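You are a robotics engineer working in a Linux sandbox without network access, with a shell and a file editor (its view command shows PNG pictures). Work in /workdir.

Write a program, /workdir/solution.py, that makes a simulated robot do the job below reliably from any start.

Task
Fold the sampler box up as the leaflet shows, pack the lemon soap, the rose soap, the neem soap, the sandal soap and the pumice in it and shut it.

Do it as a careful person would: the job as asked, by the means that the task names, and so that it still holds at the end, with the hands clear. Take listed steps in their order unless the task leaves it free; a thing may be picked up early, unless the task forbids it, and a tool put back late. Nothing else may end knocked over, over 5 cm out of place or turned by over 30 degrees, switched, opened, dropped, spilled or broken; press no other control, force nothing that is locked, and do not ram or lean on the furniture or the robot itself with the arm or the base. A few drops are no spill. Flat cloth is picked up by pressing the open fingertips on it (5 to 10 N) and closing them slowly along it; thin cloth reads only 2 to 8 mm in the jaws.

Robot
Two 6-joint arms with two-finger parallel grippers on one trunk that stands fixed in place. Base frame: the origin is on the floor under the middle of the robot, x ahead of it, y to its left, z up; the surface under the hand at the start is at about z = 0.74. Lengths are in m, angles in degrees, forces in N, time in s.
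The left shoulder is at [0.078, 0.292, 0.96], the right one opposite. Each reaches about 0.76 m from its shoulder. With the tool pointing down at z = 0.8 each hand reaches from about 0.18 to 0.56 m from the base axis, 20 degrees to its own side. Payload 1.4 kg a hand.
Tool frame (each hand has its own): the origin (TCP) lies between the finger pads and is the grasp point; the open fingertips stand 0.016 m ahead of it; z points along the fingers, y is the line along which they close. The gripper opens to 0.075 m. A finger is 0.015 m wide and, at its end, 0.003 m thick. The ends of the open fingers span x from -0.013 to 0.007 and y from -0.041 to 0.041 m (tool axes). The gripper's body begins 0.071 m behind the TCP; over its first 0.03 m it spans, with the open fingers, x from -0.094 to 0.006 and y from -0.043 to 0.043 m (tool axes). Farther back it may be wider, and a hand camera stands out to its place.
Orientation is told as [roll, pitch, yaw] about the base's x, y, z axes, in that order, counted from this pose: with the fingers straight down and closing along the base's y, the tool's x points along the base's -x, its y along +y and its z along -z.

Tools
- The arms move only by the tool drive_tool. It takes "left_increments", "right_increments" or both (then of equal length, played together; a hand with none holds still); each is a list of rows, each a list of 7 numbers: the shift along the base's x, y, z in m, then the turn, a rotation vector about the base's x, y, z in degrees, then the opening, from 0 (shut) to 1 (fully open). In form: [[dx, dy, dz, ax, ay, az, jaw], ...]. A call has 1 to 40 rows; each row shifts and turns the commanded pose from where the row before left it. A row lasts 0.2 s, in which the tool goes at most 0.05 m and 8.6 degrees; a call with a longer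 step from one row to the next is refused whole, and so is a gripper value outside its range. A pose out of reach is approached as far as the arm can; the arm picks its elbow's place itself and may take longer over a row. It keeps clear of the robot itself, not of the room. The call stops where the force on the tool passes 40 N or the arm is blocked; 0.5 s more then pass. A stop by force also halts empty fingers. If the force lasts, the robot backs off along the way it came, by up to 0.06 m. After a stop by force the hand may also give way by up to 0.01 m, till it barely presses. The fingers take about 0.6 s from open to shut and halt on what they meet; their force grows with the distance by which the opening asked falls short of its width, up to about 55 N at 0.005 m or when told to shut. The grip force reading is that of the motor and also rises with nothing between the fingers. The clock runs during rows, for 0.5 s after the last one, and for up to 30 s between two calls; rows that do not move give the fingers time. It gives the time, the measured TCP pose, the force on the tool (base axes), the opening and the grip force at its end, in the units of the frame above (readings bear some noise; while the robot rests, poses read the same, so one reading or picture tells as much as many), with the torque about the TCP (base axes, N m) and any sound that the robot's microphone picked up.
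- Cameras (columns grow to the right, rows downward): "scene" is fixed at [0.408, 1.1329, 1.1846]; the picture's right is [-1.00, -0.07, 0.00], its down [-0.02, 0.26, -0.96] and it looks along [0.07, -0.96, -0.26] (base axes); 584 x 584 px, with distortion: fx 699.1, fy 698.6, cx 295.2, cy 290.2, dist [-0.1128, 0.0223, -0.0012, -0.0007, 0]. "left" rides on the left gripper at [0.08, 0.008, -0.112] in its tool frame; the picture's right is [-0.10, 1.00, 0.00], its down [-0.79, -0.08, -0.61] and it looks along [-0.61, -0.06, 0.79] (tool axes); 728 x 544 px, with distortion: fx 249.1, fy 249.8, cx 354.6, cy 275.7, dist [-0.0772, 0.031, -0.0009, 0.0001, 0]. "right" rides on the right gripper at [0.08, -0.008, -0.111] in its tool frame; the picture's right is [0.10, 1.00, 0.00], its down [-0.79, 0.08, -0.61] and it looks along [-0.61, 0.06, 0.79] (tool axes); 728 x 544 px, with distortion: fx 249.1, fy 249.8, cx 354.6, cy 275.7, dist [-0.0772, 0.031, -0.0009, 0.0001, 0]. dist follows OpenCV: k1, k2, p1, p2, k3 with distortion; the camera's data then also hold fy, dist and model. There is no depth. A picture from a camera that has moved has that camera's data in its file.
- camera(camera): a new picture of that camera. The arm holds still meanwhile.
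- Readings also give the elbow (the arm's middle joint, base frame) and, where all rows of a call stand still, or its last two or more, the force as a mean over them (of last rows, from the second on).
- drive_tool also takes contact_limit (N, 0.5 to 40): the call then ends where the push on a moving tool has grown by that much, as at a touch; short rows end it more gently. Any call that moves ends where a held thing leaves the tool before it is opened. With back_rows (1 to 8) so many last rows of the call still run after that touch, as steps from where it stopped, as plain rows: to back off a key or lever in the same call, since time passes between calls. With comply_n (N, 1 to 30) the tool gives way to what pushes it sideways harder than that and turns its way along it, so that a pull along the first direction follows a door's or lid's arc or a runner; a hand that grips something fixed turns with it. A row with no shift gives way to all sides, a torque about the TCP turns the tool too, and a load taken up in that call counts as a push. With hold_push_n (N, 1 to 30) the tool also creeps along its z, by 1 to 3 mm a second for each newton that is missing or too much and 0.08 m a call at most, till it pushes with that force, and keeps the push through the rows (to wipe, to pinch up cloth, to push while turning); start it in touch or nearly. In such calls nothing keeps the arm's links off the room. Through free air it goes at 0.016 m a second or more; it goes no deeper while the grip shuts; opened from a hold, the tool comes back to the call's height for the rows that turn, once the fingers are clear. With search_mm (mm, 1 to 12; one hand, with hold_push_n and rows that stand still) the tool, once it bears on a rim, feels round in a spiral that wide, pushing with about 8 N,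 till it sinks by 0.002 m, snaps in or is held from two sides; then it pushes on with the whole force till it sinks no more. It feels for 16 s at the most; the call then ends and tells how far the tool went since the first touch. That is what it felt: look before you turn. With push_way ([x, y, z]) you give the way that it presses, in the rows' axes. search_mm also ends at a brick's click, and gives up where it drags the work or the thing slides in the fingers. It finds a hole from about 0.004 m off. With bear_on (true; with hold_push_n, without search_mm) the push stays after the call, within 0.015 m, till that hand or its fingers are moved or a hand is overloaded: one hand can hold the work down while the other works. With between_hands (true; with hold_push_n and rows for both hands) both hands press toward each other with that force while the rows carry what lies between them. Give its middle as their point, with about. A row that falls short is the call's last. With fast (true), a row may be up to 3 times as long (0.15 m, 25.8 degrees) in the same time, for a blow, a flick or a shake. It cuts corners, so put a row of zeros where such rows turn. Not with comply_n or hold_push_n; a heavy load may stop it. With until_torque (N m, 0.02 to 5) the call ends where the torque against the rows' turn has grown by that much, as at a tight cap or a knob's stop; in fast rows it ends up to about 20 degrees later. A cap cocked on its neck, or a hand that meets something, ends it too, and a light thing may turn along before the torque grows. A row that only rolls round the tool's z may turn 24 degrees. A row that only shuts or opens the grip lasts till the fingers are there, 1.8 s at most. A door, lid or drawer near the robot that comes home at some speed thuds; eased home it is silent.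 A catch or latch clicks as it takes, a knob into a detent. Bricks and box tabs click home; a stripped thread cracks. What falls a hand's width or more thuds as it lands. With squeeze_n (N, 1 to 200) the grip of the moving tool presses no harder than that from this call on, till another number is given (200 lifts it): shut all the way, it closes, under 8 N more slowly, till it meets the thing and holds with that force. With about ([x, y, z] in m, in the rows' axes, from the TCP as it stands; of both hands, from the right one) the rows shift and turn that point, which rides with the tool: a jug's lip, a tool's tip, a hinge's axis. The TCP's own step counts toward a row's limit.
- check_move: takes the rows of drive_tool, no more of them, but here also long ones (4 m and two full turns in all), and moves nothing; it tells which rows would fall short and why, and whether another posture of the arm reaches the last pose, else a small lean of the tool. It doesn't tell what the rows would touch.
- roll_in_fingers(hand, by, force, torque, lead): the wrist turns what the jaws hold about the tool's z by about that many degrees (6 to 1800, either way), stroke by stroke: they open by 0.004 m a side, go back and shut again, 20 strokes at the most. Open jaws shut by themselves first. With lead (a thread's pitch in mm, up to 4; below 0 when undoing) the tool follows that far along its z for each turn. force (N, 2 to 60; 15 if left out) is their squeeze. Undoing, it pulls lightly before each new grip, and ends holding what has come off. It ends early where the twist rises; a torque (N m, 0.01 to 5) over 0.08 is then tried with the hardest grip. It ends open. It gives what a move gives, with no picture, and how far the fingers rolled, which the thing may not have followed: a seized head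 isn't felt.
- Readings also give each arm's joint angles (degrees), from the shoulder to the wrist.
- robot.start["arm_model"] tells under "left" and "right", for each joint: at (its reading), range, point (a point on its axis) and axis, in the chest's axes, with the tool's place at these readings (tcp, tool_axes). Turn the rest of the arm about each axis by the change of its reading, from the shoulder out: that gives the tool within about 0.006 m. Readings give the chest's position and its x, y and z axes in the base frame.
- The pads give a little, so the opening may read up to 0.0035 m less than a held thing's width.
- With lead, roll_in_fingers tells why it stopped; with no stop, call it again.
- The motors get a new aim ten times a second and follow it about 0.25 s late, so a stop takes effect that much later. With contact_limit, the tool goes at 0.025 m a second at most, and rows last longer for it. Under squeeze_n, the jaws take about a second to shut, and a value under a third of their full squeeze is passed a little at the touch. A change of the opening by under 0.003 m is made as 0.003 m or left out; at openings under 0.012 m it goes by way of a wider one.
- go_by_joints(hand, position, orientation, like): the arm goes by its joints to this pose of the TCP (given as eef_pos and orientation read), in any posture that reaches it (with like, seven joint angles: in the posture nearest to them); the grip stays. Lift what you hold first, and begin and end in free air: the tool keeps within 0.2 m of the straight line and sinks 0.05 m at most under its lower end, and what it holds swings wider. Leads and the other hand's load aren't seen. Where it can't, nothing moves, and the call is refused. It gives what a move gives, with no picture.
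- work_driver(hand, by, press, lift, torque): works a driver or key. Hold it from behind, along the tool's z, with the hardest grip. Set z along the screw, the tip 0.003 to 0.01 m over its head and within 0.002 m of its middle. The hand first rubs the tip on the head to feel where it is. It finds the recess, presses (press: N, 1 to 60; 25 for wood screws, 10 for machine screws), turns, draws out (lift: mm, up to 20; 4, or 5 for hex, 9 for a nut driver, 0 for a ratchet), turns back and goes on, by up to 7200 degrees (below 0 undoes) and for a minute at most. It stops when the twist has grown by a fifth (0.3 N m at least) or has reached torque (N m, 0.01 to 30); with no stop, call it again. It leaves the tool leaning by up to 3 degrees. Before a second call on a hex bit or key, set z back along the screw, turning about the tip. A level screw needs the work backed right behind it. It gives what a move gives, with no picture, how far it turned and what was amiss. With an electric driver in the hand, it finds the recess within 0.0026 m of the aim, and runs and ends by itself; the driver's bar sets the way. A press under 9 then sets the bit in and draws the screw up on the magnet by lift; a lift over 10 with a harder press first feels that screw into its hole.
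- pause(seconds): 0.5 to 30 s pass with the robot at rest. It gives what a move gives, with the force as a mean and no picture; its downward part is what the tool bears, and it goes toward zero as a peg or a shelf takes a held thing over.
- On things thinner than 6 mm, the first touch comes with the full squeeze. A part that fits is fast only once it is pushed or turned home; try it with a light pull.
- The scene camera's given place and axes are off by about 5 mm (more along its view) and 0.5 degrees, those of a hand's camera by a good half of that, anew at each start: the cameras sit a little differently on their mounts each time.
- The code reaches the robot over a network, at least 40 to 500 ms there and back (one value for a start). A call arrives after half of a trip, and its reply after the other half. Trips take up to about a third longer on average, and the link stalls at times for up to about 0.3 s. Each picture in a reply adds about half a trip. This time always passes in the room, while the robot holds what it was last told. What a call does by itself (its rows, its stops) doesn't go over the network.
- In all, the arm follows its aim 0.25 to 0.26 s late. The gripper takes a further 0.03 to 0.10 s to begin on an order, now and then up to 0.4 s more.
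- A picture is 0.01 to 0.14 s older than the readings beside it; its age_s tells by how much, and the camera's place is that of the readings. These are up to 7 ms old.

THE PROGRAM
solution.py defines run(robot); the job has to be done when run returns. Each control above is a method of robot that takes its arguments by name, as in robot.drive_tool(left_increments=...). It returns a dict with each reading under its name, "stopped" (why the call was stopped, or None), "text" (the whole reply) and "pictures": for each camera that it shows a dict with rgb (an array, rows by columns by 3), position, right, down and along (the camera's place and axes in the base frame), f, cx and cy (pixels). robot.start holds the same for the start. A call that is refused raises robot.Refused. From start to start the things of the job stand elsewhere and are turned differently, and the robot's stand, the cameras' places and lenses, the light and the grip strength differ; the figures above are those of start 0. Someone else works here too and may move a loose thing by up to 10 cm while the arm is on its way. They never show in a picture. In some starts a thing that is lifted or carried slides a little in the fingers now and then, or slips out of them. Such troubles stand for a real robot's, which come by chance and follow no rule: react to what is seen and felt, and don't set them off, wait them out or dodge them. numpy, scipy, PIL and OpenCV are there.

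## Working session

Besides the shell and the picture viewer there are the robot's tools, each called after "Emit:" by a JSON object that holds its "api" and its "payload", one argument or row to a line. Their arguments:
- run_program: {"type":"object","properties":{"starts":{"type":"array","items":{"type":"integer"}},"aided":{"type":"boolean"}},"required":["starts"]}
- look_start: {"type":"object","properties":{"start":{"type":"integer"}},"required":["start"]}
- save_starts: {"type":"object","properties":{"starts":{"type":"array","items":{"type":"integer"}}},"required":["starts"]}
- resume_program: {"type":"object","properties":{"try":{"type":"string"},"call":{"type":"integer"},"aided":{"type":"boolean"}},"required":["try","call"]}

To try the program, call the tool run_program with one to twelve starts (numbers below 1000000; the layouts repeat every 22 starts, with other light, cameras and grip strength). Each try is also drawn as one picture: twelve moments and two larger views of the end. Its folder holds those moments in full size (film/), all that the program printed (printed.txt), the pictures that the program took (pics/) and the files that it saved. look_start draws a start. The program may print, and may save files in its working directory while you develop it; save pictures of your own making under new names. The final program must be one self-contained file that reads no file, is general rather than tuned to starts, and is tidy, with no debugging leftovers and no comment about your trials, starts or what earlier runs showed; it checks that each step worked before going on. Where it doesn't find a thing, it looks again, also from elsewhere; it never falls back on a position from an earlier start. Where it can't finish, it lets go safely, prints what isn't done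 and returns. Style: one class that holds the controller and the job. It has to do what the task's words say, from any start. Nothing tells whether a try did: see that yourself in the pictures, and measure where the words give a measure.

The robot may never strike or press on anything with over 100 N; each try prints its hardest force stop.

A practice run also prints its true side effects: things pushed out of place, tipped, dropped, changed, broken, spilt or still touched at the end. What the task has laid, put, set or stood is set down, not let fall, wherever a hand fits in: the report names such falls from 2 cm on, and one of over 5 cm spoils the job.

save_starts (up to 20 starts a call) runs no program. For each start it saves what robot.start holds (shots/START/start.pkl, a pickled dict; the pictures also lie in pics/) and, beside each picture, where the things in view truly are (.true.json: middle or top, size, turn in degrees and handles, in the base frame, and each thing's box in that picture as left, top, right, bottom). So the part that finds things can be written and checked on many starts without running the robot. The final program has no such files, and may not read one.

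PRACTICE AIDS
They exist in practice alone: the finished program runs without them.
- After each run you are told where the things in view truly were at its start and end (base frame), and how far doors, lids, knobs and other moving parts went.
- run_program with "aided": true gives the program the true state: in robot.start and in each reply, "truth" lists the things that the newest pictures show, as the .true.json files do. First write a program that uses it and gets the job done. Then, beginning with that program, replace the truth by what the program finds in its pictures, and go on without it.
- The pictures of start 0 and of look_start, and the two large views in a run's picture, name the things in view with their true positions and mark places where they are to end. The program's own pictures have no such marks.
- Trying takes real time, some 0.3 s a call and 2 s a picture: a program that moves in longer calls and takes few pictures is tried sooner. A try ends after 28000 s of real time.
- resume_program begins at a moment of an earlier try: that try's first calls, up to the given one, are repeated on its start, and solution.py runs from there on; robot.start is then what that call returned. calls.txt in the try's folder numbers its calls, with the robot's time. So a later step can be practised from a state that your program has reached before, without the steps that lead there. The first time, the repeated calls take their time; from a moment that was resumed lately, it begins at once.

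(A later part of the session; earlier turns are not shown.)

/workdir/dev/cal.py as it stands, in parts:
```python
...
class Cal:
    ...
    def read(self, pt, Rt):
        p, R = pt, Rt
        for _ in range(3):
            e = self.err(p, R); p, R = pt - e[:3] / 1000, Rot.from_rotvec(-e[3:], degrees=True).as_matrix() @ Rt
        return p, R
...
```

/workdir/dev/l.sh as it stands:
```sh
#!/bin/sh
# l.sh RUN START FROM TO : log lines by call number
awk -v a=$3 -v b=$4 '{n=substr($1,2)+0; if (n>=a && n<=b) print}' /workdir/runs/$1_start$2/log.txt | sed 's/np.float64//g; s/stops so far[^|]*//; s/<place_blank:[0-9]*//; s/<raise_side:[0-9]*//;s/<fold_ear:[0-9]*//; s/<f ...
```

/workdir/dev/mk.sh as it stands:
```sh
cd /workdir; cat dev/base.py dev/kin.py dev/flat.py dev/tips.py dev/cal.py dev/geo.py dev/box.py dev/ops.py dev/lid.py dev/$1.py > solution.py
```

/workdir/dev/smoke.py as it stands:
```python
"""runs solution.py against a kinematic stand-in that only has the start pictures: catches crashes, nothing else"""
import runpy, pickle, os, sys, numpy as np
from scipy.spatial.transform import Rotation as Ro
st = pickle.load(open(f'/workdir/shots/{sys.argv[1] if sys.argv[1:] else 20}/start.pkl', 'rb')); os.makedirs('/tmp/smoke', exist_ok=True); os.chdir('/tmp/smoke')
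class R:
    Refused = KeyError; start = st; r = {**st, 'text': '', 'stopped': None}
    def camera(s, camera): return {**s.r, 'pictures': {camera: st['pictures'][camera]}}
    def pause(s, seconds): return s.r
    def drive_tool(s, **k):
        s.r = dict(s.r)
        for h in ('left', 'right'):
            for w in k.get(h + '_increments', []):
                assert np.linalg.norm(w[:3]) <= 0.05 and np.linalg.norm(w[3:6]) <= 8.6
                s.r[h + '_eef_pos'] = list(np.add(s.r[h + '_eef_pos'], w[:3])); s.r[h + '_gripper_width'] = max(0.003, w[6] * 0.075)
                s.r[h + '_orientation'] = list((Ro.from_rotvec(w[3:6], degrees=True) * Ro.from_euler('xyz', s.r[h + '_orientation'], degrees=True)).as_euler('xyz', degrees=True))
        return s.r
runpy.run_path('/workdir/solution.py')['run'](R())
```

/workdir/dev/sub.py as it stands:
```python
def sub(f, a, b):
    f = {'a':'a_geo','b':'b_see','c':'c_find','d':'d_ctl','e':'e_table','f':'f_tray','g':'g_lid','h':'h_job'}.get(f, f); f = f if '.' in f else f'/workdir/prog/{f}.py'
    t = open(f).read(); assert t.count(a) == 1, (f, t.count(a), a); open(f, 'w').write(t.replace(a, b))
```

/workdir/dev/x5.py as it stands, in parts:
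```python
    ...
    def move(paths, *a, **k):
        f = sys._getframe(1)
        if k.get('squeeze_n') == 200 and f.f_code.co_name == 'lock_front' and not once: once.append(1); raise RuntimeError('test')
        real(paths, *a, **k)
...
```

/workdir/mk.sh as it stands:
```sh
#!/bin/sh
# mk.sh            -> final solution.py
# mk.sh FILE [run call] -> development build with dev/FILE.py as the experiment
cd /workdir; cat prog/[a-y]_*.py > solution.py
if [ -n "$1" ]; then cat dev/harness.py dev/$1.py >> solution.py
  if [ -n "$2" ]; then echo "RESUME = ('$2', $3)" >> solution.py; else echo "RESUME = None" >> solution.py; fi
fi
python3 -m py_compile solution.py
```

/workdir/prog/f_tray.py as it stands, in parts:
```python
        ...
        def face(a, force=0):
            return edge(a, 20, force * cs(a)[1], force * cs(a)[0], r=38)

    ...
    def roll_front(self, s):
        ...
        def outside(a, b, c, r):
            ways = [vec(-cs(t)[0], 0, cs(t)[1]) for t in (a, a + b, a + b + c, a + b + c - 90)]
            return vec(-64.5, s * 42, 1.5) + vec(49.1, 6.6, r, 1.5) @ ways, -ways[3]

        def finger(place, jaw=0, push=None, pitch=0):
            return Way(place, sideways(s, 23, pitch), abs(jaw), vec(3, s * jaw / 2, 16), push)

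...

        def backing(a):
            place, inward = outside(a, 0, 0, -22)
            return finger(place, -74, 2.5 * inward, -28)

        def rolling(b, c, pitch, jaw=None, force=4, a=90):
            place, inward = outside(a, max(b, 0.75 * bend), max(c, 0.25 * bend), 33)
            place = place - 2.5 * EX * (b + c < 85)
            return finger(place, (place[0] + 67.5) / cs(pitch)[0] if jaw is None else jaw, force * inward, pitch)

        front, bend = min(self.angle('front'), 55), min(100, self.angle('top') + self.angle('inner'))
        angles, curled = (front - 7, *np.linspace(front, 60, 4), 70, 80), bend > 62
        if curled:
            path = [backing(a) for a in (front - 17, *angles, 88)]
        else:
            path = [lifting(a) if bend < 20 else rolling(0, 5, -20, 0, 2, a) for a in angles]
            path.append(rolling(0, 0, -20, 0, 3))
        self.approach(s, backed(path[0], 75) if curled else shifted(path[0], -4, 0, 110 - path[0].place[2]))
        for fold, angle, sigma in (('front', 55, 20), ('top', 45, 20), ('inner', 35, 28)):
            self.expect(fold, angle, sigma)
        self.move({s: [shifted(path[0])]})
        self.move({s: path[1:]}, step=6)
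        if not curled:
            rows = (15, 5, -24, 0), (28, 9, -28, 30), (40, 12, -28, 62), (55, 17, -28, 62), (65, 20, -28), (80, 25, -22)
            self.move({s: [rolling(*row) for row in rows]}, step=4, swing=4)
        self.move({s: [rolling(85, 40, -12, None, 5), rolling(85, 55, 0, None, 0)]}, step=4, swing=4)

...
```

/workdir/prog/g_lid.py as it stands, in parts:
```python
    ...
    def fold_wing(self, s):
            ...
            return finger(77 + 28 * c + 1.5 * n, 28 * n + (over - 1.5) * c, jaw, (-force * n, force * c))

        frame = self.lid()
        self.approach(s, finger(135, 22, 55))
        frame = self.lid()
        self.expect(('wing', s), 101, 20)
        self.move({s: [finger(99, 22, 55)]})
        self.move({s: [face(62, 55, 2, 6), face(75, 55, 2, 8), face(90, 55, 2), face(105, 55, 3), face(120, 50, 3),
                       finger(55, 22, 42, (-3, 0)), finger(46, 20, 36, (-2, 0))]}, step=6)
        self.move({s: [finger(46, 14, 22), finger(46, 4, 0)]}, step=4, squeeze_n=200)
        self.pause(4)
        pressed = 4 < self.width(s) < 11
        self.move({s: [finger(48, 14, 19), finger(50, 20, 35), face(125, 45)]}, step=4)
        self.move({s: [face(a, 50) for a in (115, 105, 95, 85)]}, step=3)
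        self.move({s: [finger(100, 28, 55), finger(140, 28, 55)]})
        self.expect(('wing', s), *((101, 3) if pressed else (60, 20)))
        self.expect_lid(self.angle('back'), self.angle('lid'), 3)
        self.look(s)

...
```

```bash
cd /workdir && W=165 X='park\|inspect:4\|approach:2\|grip_side' dev/l.sh 104 25 213 280
```

```text
#213 lock_front:14 l@-53,36,15 w20.8 g25 F-3,0,5 [406,-49,-2] F90 T88 I74 sl90 fl90 sr90 fr90 br85 
#213 TROUBLE RuntimeError('test')
#214 unpinch:3<let_go:10 l@-59,61,65 w32.5 F1,-1,0 [406,-49,-2] F60 T64 I40 sl90 fl89 sr90 fr89 br85 
#215 unpinch:3<let_go:10 r@41,-75,74 w25.0 F2,1,-0 [407,-49,-2] F59 T64 I40 sl90 fl89 sr92 fr89 br78 
#218 inspect:5 LOOK right ok 219/257 s9 0.4s [412,-46,-4 e-3,+1,+0.4] F50(46) T55(45?) I35(35?) sl90 fl89 bl93 sr92 fr89 br78(87)
#221 inspect:5 LOOK left ok 249/276 s6 0.2s [412,-46,-4 e-5,-0,+0.6] F50(47) T55(45?) I35(35?) sl90 fl89 bl93 sr92 fr89 br78(87)
#224 inspect:5 LOOK right ok 172/195 s5 0.5s [412,-46,-4 e-4,+0,+0.5] F50 T55(45?) I35(35?) sl90 fl89 bl93 sr92 fr89 br78(87)
#227 inspect:5 LOOK left ok 181/222 s3 0.7s [412,-46,-4 e-4,-0,+0.5] F50 T55(45?) I35(35?) sl90 fl89 bl93 sr92 fr89 br78(86)
#227 ===== lock the front wall [412,-46,-4 e-4,-0,+0.5] F50 T55(45?) I35(35?) sl90 fl89 bl93 sr92 fr89 br78(86)
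#235 lock_front:8 r@16,-79,19 w2.0 g55 F-3,0,11 [403,-51,-1] F50 T55 I35 fl89 bl93 sr90 fr89 br78 
#237 approach:4<roll_front:30 LOOK left ok 206/220 s3 0.1s [404,-51,-1 e-3,-2,+0.4] F50 T55(45?) I35(35?) sl90 fl89 bl93~ sr91(94) fr89 br78(86)
#238 roll_front:33<lock_front:10 l@-64,41,35 w74.7 F-0,2,1 [404,-51,-1] F50 T55 I35 sl90 fl89 sr91 fr89 br78 
#239 roll_front:34<lock_front:10 l@-38,40,53 w75.0 F-2,0,-1 [404,-51,-1 t1] F80 T55 I35 sl90 fl89 bl93 sr92 fr89 br78 
#240 roll_front:38<lock_front:10 l@-56,42,29 w49.8 g55 F-3,2,3 [405,-50,-2] F71 T16 I102 sl90 fl90 sr92 fr117 br78 
#241 lock_front:11 l@-59,42,23 w49.8 g54 F-4,8,29 [405,-51,-2] F71 T16 I102 sl90 fl90 sr92 fr117 br78 
#242 lock_front:14 l@-65,40,19 w50.3 g12 F-2,4,16 [405,-51,-2] F63 T30 I92 sl90 fl88 sr91 fr104 br78 
#243 lock_front:14 l@-65,40,19 w50.0 g27 F-2,7,17 [405,-51,-2] F63 T28 I93 sl90 fl88 sr91 fr101 br78 
#244 lock_front:14 l@-65,40,19 w49.5 g53 F-2,6,19 [405,-51,-2] F63 T27 I95 sl90 fl88 sr91 fr100 br78 
#245 lock_front:18 l@-64,40,20 w49.5 g53 F-2,3,12 [405,-51,-2] F63 T26 I95 sl90 fl88 sr91 fr98 br78 
#246 lock_front:18 l@-64,39,21 w49.5 g53 F-3,4,6 [405,-51,-2] F63 T26 I95 sl90 fl88 sr91 fr91 br78 
#247 lock_front:18 l@-63,38,22 w49.5 g53 F-1,3,4 [405,-51,-2] F63 T26 I95 sl90 fl89 sr91 fr91 br78 
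#247 TROUBLE RuntimeError('the inner wall has not come down')
#248 unpinch:3<let_go:10 l@-66,63,71 w61.5 F-0,1,-0 [405,-51,-2] F50 T35 I57 sl90 fl89 sr91 fr91 br78 
#249 unpinch:3<let_go:10 r@38,-77,69 w25.0 F3,1,-0 [405,-51,-2] F50 T35 I57 sl90 fl89 sr92 fr91 br78 
#252 inspect:5 LOOK right ok 250/279 s3 0.2s [405,-51,-2 e-3,-0,+0.3] F50(46) T35(41?) I57(35?) sl90 fl89 bl93 sr92 fr91 br78(86)
#255 inspect:5 LOOK left ok 259/281 s4 0.1s [405,-51,-2 e-4,-0,+0.4] F50(47) T35(41?) I57(35?) sl90 fl89 bl93 sr92 fr91 br78(86)
#258 inspect:5 LOOK right ok 190/208 s2 0.1s [405,-51,-2 e-4,-0,+0.4] F50 T35(38?) I57(35?) sl90 fl89 bl93 sr92 fr91 br78(86)
#261 inspect:5 LOOK left ok 198/234 s2 0.1s [405,-51,-2 e-4,-0,+0.4] F50 T35(38?) I57(35?) sl90 fl89 bl93 sr92 fr91 br78(86)
#262 END [405,-51,-2 e-4,-0,+0.4] F50 T35(38?) I57(35?) sl90 fl89 bl93~ sr92 fr91 br78(86)
```

```bash
cd /workdir && python3 - <<'E'
exec(open('/workdir/dev/sub.py').read())
sub('f',"""        def backing(a):
            place, inward = outside(a, 0, 0, -22)
            return finger(place, -74, 2.5 * inward, -28)
""","""        def backing(a, jaw=74):
            place, inward = outside(a, 0, 0, np.interp(a, (50, 90), (-22, -16)))
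            return finger(place, -jaw, 4 * inward, -28)
""")
sub('f',"path = [backing(a) for a in (front - 17, *angles, 88)]","path = [backing(a) for a in (front - 22, *angles, 90)] + [backing(90, 44)]")
sub('f',"""        if not curled:
            rows = (15, 5, -24, 0), (28, 9, -28, 30), (40, 12, -28, 62), (55, 17, -28, 62), (65, 20, -28), (80, 25, -22)
            self.move({s: [rolling(*row) for row in rows]}, step=4, swing=4)
""","""        rows = (15, 5, -24, 0), (28, 9, -28, 30), (40, 12, -28, 62), (55, 17, -28, 62), (65, 20, -28), (80, 25, -22)
        self.move({s: [rolling(*row) for row in rows[5 * curled:]]}, step=4, swing=4)
""")
E
sh mk.sh x5 101_start25 195 && echo ok
```

```text
ok
```

Emit:
{"api": "resume_program", "payload": {
  "try": "101_start25",
  "call": 195,
  "aided": true
}}

```text
start 25: the program ran to its end; ended at 534 s after 67 calls; force stops 0; side effects: none; picture: runs/105_start25/film.png
truly, at the start (base frame, m): sampler box middle [0.401, -0.044, 0.741], turned -90.0 degrees; lemon soap middle [0.463, 0.152, 0.749], turned -16.0 degrees; sampler box inside top [0.403, -0.044, 0.743], turned -90.0 degrees; rose soap middle [0.42, -0.282, 0.749], turned 156.0 degrees; neem soap middle [0.366, 0.163, 0.749], turned -94.0 degrees; sandal soap middle [0.687, -0.238, 0.749], turned 126.0 degrees; pumice middle [0.628, 0.173, 0.749], turned -98.0 degrees; sampler box left front ear middle [0.31, 0.061, 0.741], turned to -0.0 degrees (shut 90.0, open 0.0); sampler box left side middle [0.401, 0.062, 0.741], turned to -0.0 degrees (shut 90.0, open 0.0); sampler box front wall middle [0.312, -0.045, 0.741], turned to -0.0 degrees (shut 90.0, open 0.0); sampler box wall top middle [0.284, -0.045, 0.741], turned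 to -0.0 degrees (shut 90.0, open 0.0); sampler box inner wall middle [0.257, -0.045, 0.741], turned to -0.0 degrees (shut 90.0, open 0.0); sampler box left back ear middle [0.489, 0.062, 0.741], turned to 0.0 degrees (shut 90.0, open 0.0); red tray middle [0.402, -0.53, 0.754], turned -90.0 degrees; sampler box back wall middle [0.49, -0.044, 0.741], turned to -0.0 degrees (shut 90.0, open 0.0); sampler box left lid wing middle [0.577, 0.052, 0.741], turned to 0.0 degrees (shut 90.0, open 0.0)
truly, at the end (base frame, m): sampler box middle [0.408, -0.048, 0.742], turned -92.0 degrees; lemon soap middle [0.463, 0.152, 0.749], turned -16.0 degrees; sampler box inside top [0.41, -0.048, 0.743], turned -92.0 degrees; rose soap middle [0.42, -0.282, 0.749], turned 156.0 degrees; neem soap middle [0.366, 0.163, 0.749], turned -94.0 degrees; sandal soap middle [0.6, -0.279, 0.749], turned 126.0 degrees; pumice middle [0.628, 0.173, 0.749], turned -98.0 degrees; sampler box wall top middle [0.347, -0.045, 0.791], turned to 87.7 degrees (shut 90.0, open 0.0); sampler box left side middle [0.411, 0.034, 0.766], turned to 90.0 degrees (shut 90.0, open 0.0); sampler box left back ear middle [0.47, 0.004, 0.766], turned to 92.5 degrees (shut 90.0, open 0.0); sampler box inner wall middle [0.351, -0.046, 0.767], turned to 91.5 degrees (shut 90.0, open 0.0); sampler box front wall middle [0.343, -0.045, 0.766], turned to 89.4 degrees (shut 90.0, open 0.0); sampler box right back ear middle [0.473, -0.104, 0.765], turned to 77.5 degrees (shut 90.0, open 0.0); sampler box right side middle [0.405, -0.129, 0.766], turned to 91.3 degrees (shut 90.0, open 0.0); sampler box back wall middle [0.497, -0.051, 0.742], turned to -0.0 degrees (shut 90.0, open 0.0); sampler box lid middle [0.581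, -0.054, 0.742], turned to 0.0 degrees (shut 90.0, open 0.0)
truly, parts that move: sampler box left front ear turns from 90 (shut) to 0 (open) degrees: -0 at the start, -0 to 90 on the way, 89.6 at the end; sampler box left side turns from 90 (shut) to 0 (open) degrees: -0 at the start, -0 to 90 on the way, 90 at the end; sampler box front wall turns from 90 (shut) to 0 (open) degrees: -0 at the start, -0 to 90.4 on the way, 89.4 at the end; sampler box wall top turns from 90 (shut) to 0 (open) degrees: -0 at the start, -0.8 to 98.1 on the way, 87.7 at the end; sampler box inner wall turns from 90 (shut) to 0 (open) degrees: -0 at the start, -0.5 to 109.5 on the way, 91.5 at the end; sampler box left back ear turns from 90 (shut) to 0 (open) degrees: 0 at the start, 0 to 92.7 on the way, 92.5 at the end; sampler box back wall turns from 90 (shut) to 0 (open) degrees: -0 at the start, -0.1 to 0.3 on the way, -0 at the end; sampler box left lid wing turns from 90 (shut) to 0 (open) degrees: 0 at the start, 0 to 0 on the way, 0 at the end
Trouble while trying to lock the front wall: test
```

```bash
cd /workdir && W=165 X='park\|inspect:4\|approach:2\|grip_side' dev/l.sh 105 25 226 280
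```

```text
#227 inspect:5 LOOK left ok 176/213 s3 0.7s [407,-48,-3 e-4,+0,+0.7] F51 T56(45?) I40(35?) sl90 fl89 bl93 sr92 fr90 br79(86)
#227 ===== lock the front wall [407,-48,-3 e-4,+0,+0.7] F51 T56(45?) I40(35?) sl90 fl89 bl93 sr92 fr90 br79(86)
#235 lock_front:8 r@15,-77,22 w2.0 g55 F-3,-1,15 [403,-49,-1] F51 T55 I40 fl89 bl93 sr90 fr90 br79 
#237 approach:4<roll_front:30 LOOK left ok 207/222 s3 0.1s [403,-49,-1 e-3,-3,+0.6] F51 T55(45?) I40(35?) sl90 fl89 bl93~ sr90(94) fr90 br79(86)
#238 roll_front:33<lock_front:10 l@-64,42,32 w75.0 F-1,1,1 [403,-49,-1] F51 T55 I40 sl90 fl89 sr90 fr90 br79 
#239 roll_front:34<lock_front:10 l@-44,45,53 w44.5 F-2,2,-0 [408,-47,-3 t2] F86 T55 I40 sl90 fl90 sr92 fr90 br79 
#240 roll_front:36<lock_front:10 l@-51,43,35 w44.5 F-1,2,5 [408,-47,-3] F80 T66 I55 sl90 fl90 sr90 fr93 br79 
#241 roll_front:37<lock_front:10 l@-50,43,28 w31.5 F-1,1,-0 [407,-47,-2] F86 T75 I69 sl90 fl89 bl93 sr90 fr89 br79 
#242 lock_front:11 l@-50,40,15 w30.7 F-1,0,2 [407,-48,-2] F88 T87 I66 sl90 fl90 bl93 sr90 fr90 br79 
#243 lock_front:14 l@-54,40,14 w19.0 g12 F-2,-0,1 [407,-48,-2] F89 T81 I85 sl90 fl90 sr90 fr90 br79 
#244 lock_front:14 l@-58,41,14 w9.0 g25 F0,-1,6 [407,-48,-2] F90 T71 I109 sl90 fl90 sr90 fr90 br79 
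#245 lock_front:14 l@-58,41,13 w8.8 g35 F-1,-1,3 [407,-48,-2] F90 T71 I110 sl90 fl90 sr90 fr90 br79 
#246 lock_front:21 l@-59,41,12 w8.8 g34 F-0,-0,13 [407,-48,-2] F90 T71 I109 sl90 fl90 sr90 fr90 br79 
#247 unpinch:3<lock_front:24 r@37,-75,74 w32.0 F-3,-1,-1 [407,-48,-2] F90 T71 I109 sl90 fl90 bl93 sr91 fr90 br78 
#250 approach:4<lock_front:26 LOOK right ok 117/118 s6 0.1s [407,-47,-2 e-4,-2,+0.1] F90 T71 I109 sl90 fl90 bl93 sr91(94) fr90~ br78(86)
#251 lock_front:27 r@-59,-54,61 w0.0 g42 F-1,-1,1 [407,-47,-2] F90 T71 I109 sl90 fl90 bl93 sr91 br78 
#252 lock_front:30 r@-57,-57,53 w0.0 g41 F0,-1,10 [407,-47,-2] F90 T71 I109 sl90 fl90 bl93 sr91 br78 
#253 lock_front:31 l@-62,38,13 w8.8 g35 F-2,-4,8 [407,-47,-2] F90 T72 I108 sl90 fl90 bl93 sr91 br78 
#254 lock_front:30 r@-57,-57,52 w0.0 g42 F1,-3,19 [407,-47,-2] F90 T73 I108 sl90 fl90 bl93 sr91 br78 
#255 lock_front:31 l@-62,38,13 w8.8 g34 F-2,-4,7 [407,-47,-2] F90 T73 I108 sl90 fl90 bl93 sr91 br78 
#256 lock_front:30 r@-57,-57,52 w0.0 g42 F0,-3,18 [407,-47,-2] F90 T73 I108 sl90 fl90 bl93 sr91 br78 
#257 lock_front:31 l@-63,44,8 w12.7 F-1,1,-0 [407,-47,-2] F90 T88 I92 sl90 fl90 bl93 sr91 br78 !heard: click, click
#258 lock_front:37 l@-61,44,10 w8.5 g55 F-0,0,0 r@-52,-93,123 w0.0 g42 F1,-1,-1 [408,-48,-2] 
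#259 lock_front:38 l@-58,43,92 w29.5 F1,-1,-1 [408,-48,-2] 
#262 inspect:5<lock_front:40 LOOK left ok 280/288 s10 0.1s [408,-48,-2 e-4,+0,+0.1]
#262 END [408,-48,-2 e-4,+0,+0.1]
```

```bash
cd /workdir && for s in 27 16; do echo "-- $s"; awk '/===== fold the lid/{p=1} /===== pack/{p=0} p' runs/101_start$s/log.txt | grep "LOOK\|=====\|fold_wing:3[0-9] \|fold_flap" | sed 's/<fold_lid:[0-9]*//; s/<repeat:3//; s/approach:4<//' | cut -d' ' -f1,3- | cut -c1-140 | grep -v "fold_wing:3[0-24-9] \|fold_flap:\(9\|10\|15\|16\) " | head -34; done
```

```text
-- 27
#232 ===== fold the lid [391,-30,-2 e-4,+3,+0.6]
#236 grip_side:4 LOOK right ok 228/240 s4 0.1s [391,-30,-2 e-5,+3,+0.5]
#243 take_lid:13 LOOK left ok 264/300 s7 0.1s [353,-40,1 t44 e-4,+2,-3.5]
#254 fold_wing:4 LOOK right ok 245/262 s3 0.1s [372,-43,-3 t1 e-7,+5,+0.9] B59 L32
#262 fold_wing:25 LOOK right ok 211/232 s1 0.1s [371,-42,-3 t1 e-6,+3,+0.1] B59 L32 wr58(60?)
#273 hand_over:2 LOOK right ok 233/249 s3 0.1s [372,-37,-2 t1 e-6,+1,-0.3] B57 L34 wr101
#278 fold_wing:4 LOOK left ok 261/315 s3 0.1s [370,-36,-2 e-7,-2,-0.4] B59(56) L30 P2 wr101
#286 fold_wing:25 LOOK left ok 237/262 s4 0.1s [368,-36,-2 e-6,-0,-0.4] B60 L28 P2 wl59(60?) wr101
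#296 fold_flap:11 l@69,57,77 w55.1 F1,-0,0 [378,-35,-3] B62 L28 P2 wl84 wr101 
#297 fold_flap:14 l@95,56,73 w55.1 F-3,1,1 r@149,-48,139 w2.1 F-1,0,3 [379,-38,-1] B38 L23 P103 wl84 wr101 
#299 fold_flap:17 l@96,58,69 w55.1 F3,-1,0 r@156,-50,145 w2.1 F-0,-0,1 [377,-37,-2] B39 L20 P65 wl84 wr101 
#300 fold_flap:18 r@137,-99,171 w30.2 F1,0,0 [377,-37,-2] B39 L18 P58 wl84 wr101 
#301 fold_flap:19 l@113,138,82 w55.1 F4,0,-1 [377,-37,-2] B39 L18 P58 wl84 wr101 
#304 inspect:5 LOOK left ok 260/274 s14 1.9s [377,-37,-2 e-5,+1,+0.4] B39 L18 P58~ wl84 wr101~(100?)
#307 inspect:5 LOOK right ok 238/264 s3 0.1s [377,-37,-2 e-5,+2,+0.5] B39 L18~ P58~ wl84~ wr101
#307 ===== fold the lid [377,-37,-2 e-5,+2,+0.5] B39 L18~ P58~ wl84~ wr101
#311 grip_side:4 LOOK left ok 247/257 s13 0.1s [377,-37,-2 e-5,+2,+0.6] B39 L18 P58~ wl84 wr101~
#318 take_lid:13 LOOK right ok 252/283 s22 0.1s [362,-35,0 t28 e-3,+1,-1.0] B34 L18~ P58~ wl84 wr101
#326 fold_wing:25 LOOK left ok 280/303 s32 0.1s [350,-41,1 t1 e-4,-0,-0.5] B60 L22 P66(59) wl84 wr101
#336 fold_flap:11 l@77,54,79 w55.1 F-1,1,1 [347,-43,1 t1] B57 L23 P67 wl103 wr101 
#337 fold_flap:14 l@95,56,75 w55.1 F3,0,-0 r@151,-50,139 w2.1 F-2,-1,4 [349,-53,4 t1] B36 L28 P100 wl103 wr101 
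#339 fold_flap:17 l@96,57,73 w55.1 F0,-0,-0 r@157,-51,144 w2.1 F-1,-0,0 [347,-48,3 t2] B39 L21 P65 wl103 wr101 
#340 fold_flap:18 r@136,-100,173 w30.2 F1,0,-1 [346,-49,2] B39 L18 P58 wl103 wr101 
#341 fold_flap:19 l@115,136,87 w55.1 F-2,1,1 [346,-49,2] B39 L18 P58 wl103 wr101 
#344 inspect:5 LOOK left ok 268/278 s6 2.2s [346,-49,2 e-4,+2,+0.1] B39 L18 P58~ wl103 wr101~(99?)
#347 inspect:5 LOOK right ok 231/271 s7 0.1s [346,-49,2 e-5,+3,+0.3] B39 L18 P58~ wl103~ wr101
-- 16
#275 ===== fold the lid [398,-65,-2 e+6,+5,+0.1]
#279 grip_side:4 LOOK right ok 223/226 s2 0.1s [398,-65,-2 e+5,+5,+0.0]
#286 take_lid:13 LOOK left ok 292/310 s4 0.1s [349,-70,0 t44 e+7,+4,-1.6]
#297 fold_wing:4 LOOK right ok 225/244 s3 0.1s [370,-76,-2 e+2,+11,+0.4] B67(63) L23(28)
#305 fold_wing:25 LOOK right ok 211/231 s5 0.1s [368,-76,-2 e+6,+8,-0.7] B67 L22 wr56(60?)
#316 hand_over:2 LOOK right ok 225/242 s8 0.1s [371,-73,-2 e+5,+7,-0.2] B66 L24 wr103
#321 fold_wing:4 LOOK left ok 282/302 s2 0.1s [370,-73,-2 e+5,+2,-0.3] B66 L23 wr103
#329 fold_wing:25 LOOK left ok 285/294 s5 0.2s [361,-73,-1 e+7,+4,-0.7] B67 L20 P3(0) wl58(60?) wr103
#339 fold_flap:11 l@66,55,79 w54.4 F0,0,0 [370,-73,-2] B67 L20 P3 wl88 wr103 
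#340 fold_flap:14 l@95,53,73 w54.7 F-2,-0,-0 r@150,-45,140 w2.2 F-3,0,3 [372,-76,0] B41 L20 P102 wl88 wr103 
#342 fold_flap:17 l@96,54,72 w54.4 F-2,0,0 r@158,-47,148 w2.2 F-2,1,-0 [371,-76,-1] B43 L14 P67 wl88 wr103 
#343 fold_flap:18 r@138,-95,176 w30.2 F1,-0,0 [371,-76,-1] B43 L14 P57 wl88 wr103 
#344 fold_flap:19 l@110,134,84 w54.4 F4,-1,-1 [371,-76,-1] B43 L13 P57 wl88 wr103 
#347 inspect:5 LOOK left ok 269/271 s11 1.9s [371,-76,-1 e+4,+4,-0.3] B43 L13 P57~ wl88 wr103~(100?)
#350 inspect:5 LOOK right ok 211/257 s6 0.3s [371,-76,-1 e+5,+4,-0.4] B43 L13 P57~ wl88~ wr103
#350 ===== fold the lid [371,-76,-1 e+5,+4,-0.4] B43 L13 P57~ wl88~ wr103
#354 grip_side:4 LOOK left ok 280/285 s10 0.1s [371,-76,-1 e+5,+4,-0.3] B43 L13 P57~ wl88 wr103~
#361 take_lid:13 LOOK right ok 238/271 s35 0.1s [355,-71,0 t25 e+10,+6,-1.6] B38 L13~ P57~ wl87 wr103
#370 fold_wing:25 LOOK left ok 285/309 s28 0.1s [347,-71,0 t1 e+8,+3,-0.5] B64 L17(20) P65(58) wl87 wr103
#380 fold_flap:11 l@78,59,82 w54.7 F-1,1,1 [345,-73,-1 t1] B62 L18 P66 wl103 wr103 
#381 fold_flap:14 l@95,59,76 w54.7 F-3,0,0 r@151,-47,140 w2.2 F-2,0,3 [346,-77,1] B41 L22 P101 wl103 wr103 
#383 fold_flap:17 l@98,58,74 w54.7 F-2,0,0 r@157,-48,145 w2.2 F-2,0,-0 [347,-76,0 t1] B44 L15 P65 wl103 wr103 
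#384 fold_flap:18 r@137,-97,174 w30.2 F1,-0,-1 [347,-76,0] B44 L13 P58 wl103 wr103 
#385 fold_flap:19 l@113,138,91 w54.7 F-2,-1,-0 [347,-76,0] B44 L13 P58 wl103 wr103 
#388 inspect:5 LOOK left ok 278/286 s7 2.1s [347,-76,0 e+6,+4,-0.3] B44 L13 P58~ wl103 wr103~(99?)
#393 inspect:5 LOOK right ok 209/256 s3 0.3s [347,-76,0 e+6,+4,-0.3] B44 L13 P58~ wl103~ wr103
```

```bash
cd /workdir && W=150 X='park' dev/l.sh 101 27 286 295 | sed 's/<repeat:3//';  W=150 X='park' dev/l.sh 101 16 330 338| sed 's/<repeat:3//';  W=150 X='park' dev/l.sh 101 16 371 379| sed 's/<repeat:3//'; grep -h "fold_wing:3[12]" runs/{097,101}_start*/log.txt | grep "@" | sed 's/<repeat:3//' | cut -d' ' -f3- | awk '{print $2,$3,$4,$5,$(NF-1),$NF}' | grep " w[0-9]\.[0-9]\| w1[0-9]" | head -40
```

```text
#286 approach:4<fold_wing:25 LOOK left ok 237/262 s4 0.1s [368,-36,-2 e-6,-0,-0.4] B60 L28 P2 wl59(60?) wr101
#287 fold_wing:28 l@96,101,100 w55.1 F3,1,-0 [368,-36,-2] B60 L28 P2 wl60 wr101 
#288 fold_wing:29 l@86,47,100 w35.6 F-4,1,-0 [369,-38,-3] B57 L30 P4 wl141 wr101 
#289 fold_wing:31 l@87,47,101 w7.0 F1,1,-1 [366,-37,-2] B60 L28 P3 wl172 wr101 
#290 fold_wing:32 [366,-37,-2] B60 L28 P3 wl172 wr101 
#291 fold_wing:34 l@86,64,101 w46.0 F-3,0,-1 [378,-35,-3] B62 L28 P2 wl119 wr101 
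#292 fold_wing:35 l@84,82,100 w50.2 F1,-1,0 [379,-35,-3] B62 L28 P2 wl92 wr101 
#293 fold_wing:36 l@91,142,101 w55.1 F0,-0,-1 [378,-35,-3] B62 L28 P2 wl84 wr101 
#294 fold_wing:39 LOOK left ok 266/316 s13 0.1s [378,-35,-3 e-5,+1,+1.1] B62 L28 P2 wl84(97) wr101
#295 fold_flap:10 l@68,137,86 w55.1 F1,-0,0 [378,-35,-3] B62 L28 P2 wl84 wr101 
#330 fold_wing:28 l@93,98,106 w55.1 F-1,1,0 [361,-73,-1] B67 L19 P3 wl60 wr103 
#331 fold_wing:29 l@79,46,105 w36.7 F-1,1,0 [363,-76,-2] B64 L22 P5 wl132 wr103 
#332 fold_wing:31 l@84,48,104 w6.1 F2,1,-0 [360,-75,-1] B66 L21 P2 wl172 wr103 
#333 fold_wing:32 [361,-75,-1] B66 L21 P2 wl172 wr103 
#334 fold_wing:34 l@81,62,104 w45.0 F-0,-1,-1 [368,-73,-2] B67 L20 P3 wl118 wr103 
#335 fold_wing:35 l@81,78,104 w50.4 F1,-1,-0 [370,-73,-2] B67 L20 P3 wl91 wr103 
#336 fold_wing:36 l@88,139,104 w54.4 F-2,0,-0 [370,-73,-2] B67 L20 P3 wl87 wr103 
#337 fold_wing:39 LOOK left ok 290/313 s10 0.1s [370,-73,-2 e+8,+5,+0.6] B67 L20 P3 wl87(96) wr103
#338 fold_flap:10 l@67,133,89 w54.4 F1,-0,-0 [370,-73,-2] B67 L20 P3 wl88 wr103 
#371 fold_wing:28 l@101,102,107 w55.1 F1,0,0 [347,-71,0 t1] B64 L17 P65 wl87 wr103 
#372 fold_wing:29 l@91,49,109 w36.4 F-3,2,1 [351,-74,-1 t1] B64 L18 P64 wl144 wr103 
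#373 fold_wing:31 l@91,50,108 w7.6 F1,3,0 [343,-73,-1 t1] B62 L18 P67 wl172 wr103 
#374 fold_wing:32 [344,-73,-1 t1] B62 L18 P66 wl172 wr103 
#375 fold_wing:34 l@92,67,106 w45.0 F-1,0,-1 [346,-73,-1 t1] B62 L18 P66 wl121 wr103 
#376 fold_wing:35 l@93,85,107 w49.7 F1,-0,-0 [345,-73,-1 t1] B62 L18 P66 wl103 wr103 
#377 fold_wing:36 l@95,145,107 w54.7 F1,0,0 [345,-73,-1 t1] B62 L18 P66 wl103 wr103 
#378 fold_wing:39 LOOK left ok 263/298 s3 0.1s [345,-73,-1 t1 e+8,+4,-0.2] B62 L18 P66(58) wl103 wr103
#379 fold_flap:10 l@77,140,92 w54.7 F-0,1,1 [345,-73,-1 t1] B62 L18 P66 wl103 wr103 
r@81,-49,108 w5.1 F1,-3,0 [369,-61,-4] L25 wr172
l@83,49,106 w6.4 F1,1,-1 [363,-64,-2] wl172 wr101
r@83,-48,108 w6.0 F1,-1,0 [362,-81,-2 L25 wr172
l@83,53,107 w5.2 F3,0,0 [353,-86,0 wl172 wr103
r@79,-47,107 w5.7 F2,-2,0 [380,-47,-3 L24 wr172
l@80,48,106 w6.9 F0,0,1 [377,-49,-1 wl172 wr102
l@90,47,103 w8.4 F1,3,0 [360,-53,0 wl171 wr102
r@81,-46,105 w6.0 F2,-2,-0 [367,-60,-2 L25 wr172
l@80,54,105 w5.3 F1,3,2 [362,-67,-1 wl172 wr103
l@81,48,107 w5.5 F1,2,0 [381,35,2 L26 wl172
r@83,-50,104 w5.2 F-1,-3,-0 [372,41,-1 wl101 wr172
l@87,48,102 w6.0 F0,2,0 [373,32,2] L30 wl172
r@89,-48,103 w5.8 F1,-3,0 [367,37,0] wl100 wr172
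l@87,46,103 w6.3 F2,1,-0 [374,20,2 L32 wl172
r@87,-52,101 w5.1 F1,-3,1 [370,26,0] wl103 wr172
r@80,-49,107 w6.3 F0,-1,-1 [373,-43,-3] L22 wr172
l@83,51,105 w5.3 F-1,2,1 [365,-49,-2] wl172 wr101
r@84,-49,105 w6.1 F1,-3,-1 [370,-72,-2] L24 wr172
l@84,48,104 w6.1 F2,1,-0 [360,-75,-1] wl172 wr103
l@91,50,108 w7.6 F1,3,0 [343,-73,-1 wl172 wr103
l@83,50,106 w5.5 F-1,3,1 [378,51,1 L22 wl172
r@83,-50,107 w5.3 F2,-1,2 [371,57,-1 wl101 wr172
r@81,-53,100 w5.0 F0,-2,0 [406,-35,-1] 40 N
l@81,51,104 w5.0 F2,2,0 [398,-43,0] 40 N
r@88,-49,104 w5.3 F-0,-3,1 [383,-52,-2 L32 wr172
l@88,52,104 w5.3 F-1,3,-0 [379,-55,-1] wl172 wr101
r@87,-49,100 w5.2 F2,-2,0 [370,-35,-4 L34 wr172
l@87,47,101 w7.0 F1,1,-1 [366,-37,-2] wl172 wr101
l@95,48,103 w9.6 F1,4,-0 [347,-44,0 wl169 wr101
```

```bash
cd /workdir && sed -n 216,262p prog/a_geo.py
```

```text
def mirrored(half):
    return half + [(u, -v) for u, v in half[::-1]]


def cut_blank():
    """Each panel: its parent, a point of its crease, the way from there into the panel, its flat outline."""
    panels = {
        'base': (None, (0, 0), (0, 0), mirrored([(-64.5, 81.5), (64.5, 81.5)])),
        'front': ('base', (-64.5, 0), (-1, 0), mirrored([(-113.6, 83), (-64.5, 83)])),
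        'top': ('front', (-113.6, 0), (-1, 0), mirrored([(-120.2, 79.3), (-113.6, 79.3)])),
        'inner': ('top', (-120.2, 0), (-1, 0),
                  mirrored([(-166, 28), (-169, 29), (-169, 62), (-166, 63), (-166, 76.5), (-120.2, 79.3)])),
        'back': ('base', (64.5, 0), (1, 0), mirrored([(64.5, 82), (113.7, 82)])),
        'lid': ('back', (113.7, 0), (1, 0), mirrored([(113.7, 77), (232.9, 77)])),
        'flap': ('lid', (232.9, 0), (1, 0), mirrored([(232.9, 71.5), (273, 60)]))}
    side = [(-61, 81.5), (-61, 130.5), (61, 130.5), (61, 81.5)]
    ears = {-1: [(-119.5, 85.5), (-119.5, 119), (-100, 129), (-61, 129), (-61, 85.5)],
            1: [(61, 85.5), (61, 128), (97.5, 128), (117, 118), (117, 85.5)]}
    wing = [(119, 77), (122, 87), (129, 96), (139, 104), (151, 111), (164, 117.3), (210, 117.3), (225, 77)]
    for s in SIDES:
        panels['side', s] = ('base', (0, s * 81.5), (0, s), [(u, s * v) for u, v in side[::s]])
        for end, ear in ears.items():
            panels['ear', s, end] = (('side', s), (end * 61, 0), (end, 0), [(u, s * v) for u, v in ear[::s]])
        panels['wing', s] = ('lid', (0, s * 77), (0, s), [(u, s * v) for u, v in wing[::s]])
    keys = list(panels)
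    return keys, [SimpleNamespace(parent=keys.index(parent or 'base'), crease=vec(*at, 1.5),
                                  axis=vec(way[1], -way[0], 0), outline=np.array(outline, float))
                  for parent, at, way, outline in panels.values()]


def carried_by():
    """Tells for panel i and crease k whether folding k moves i."""
    moves = np.eye(len(PANELS), dtype=bool)
    for i, panel in enumerate(PANELS):
        moves[i] |= moves[panel.parent]
    return moves


def edge_samples():
    """Points along the panels' edges, halfway through the card; cut tells a cut edge from a crease."""
    rows = []
    for i, panel in enumerate(PANELS):
        creases = [p for k, p in enumerate(PANELS) if k and (k == i or p.parent == i)]
        for a, b in zip(panel.outline, np.roll(panel.outline, -1, 0)):
            length, along = np.linalg.norm(b - a), unit(b - a)
            cut = not any(abs(np.cross(p.axis, vec(*a, 1.5) - p.crease)[2]) + abs(np.cross(p.axis, vec(*along, 0))[2])
                          < 0.01 for p in creases)
```

```bash
cd /workdir && python3 - <<'E'
exec(open('/workdir/dev/sub.py').read())
sub('g',"finger(46, 20, 36, (-2, 0))]}","finger(49, 19, 35, (-2, 0))]}")
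sub('g',"[finger(46, 14, 22), finger(46, 4, 0)]","[finger(49, 13, 21), finger(49, 4, 0)]")
sub('g',"[finger(48, 14, 19), finger(50, 20, 35), face(125, 45)]","[finger(52, 11, 16), finger(57, 17, 31), face(125, 45)]")
E
sh mk.sh x2 && python3 dev/smoke.py 3 2>&1 | tail -2
```

```text
Trouble while trying to fold the left side up: the box does not slide to its place
Not done: I could not fold the left side up, nor what comes after that.
```

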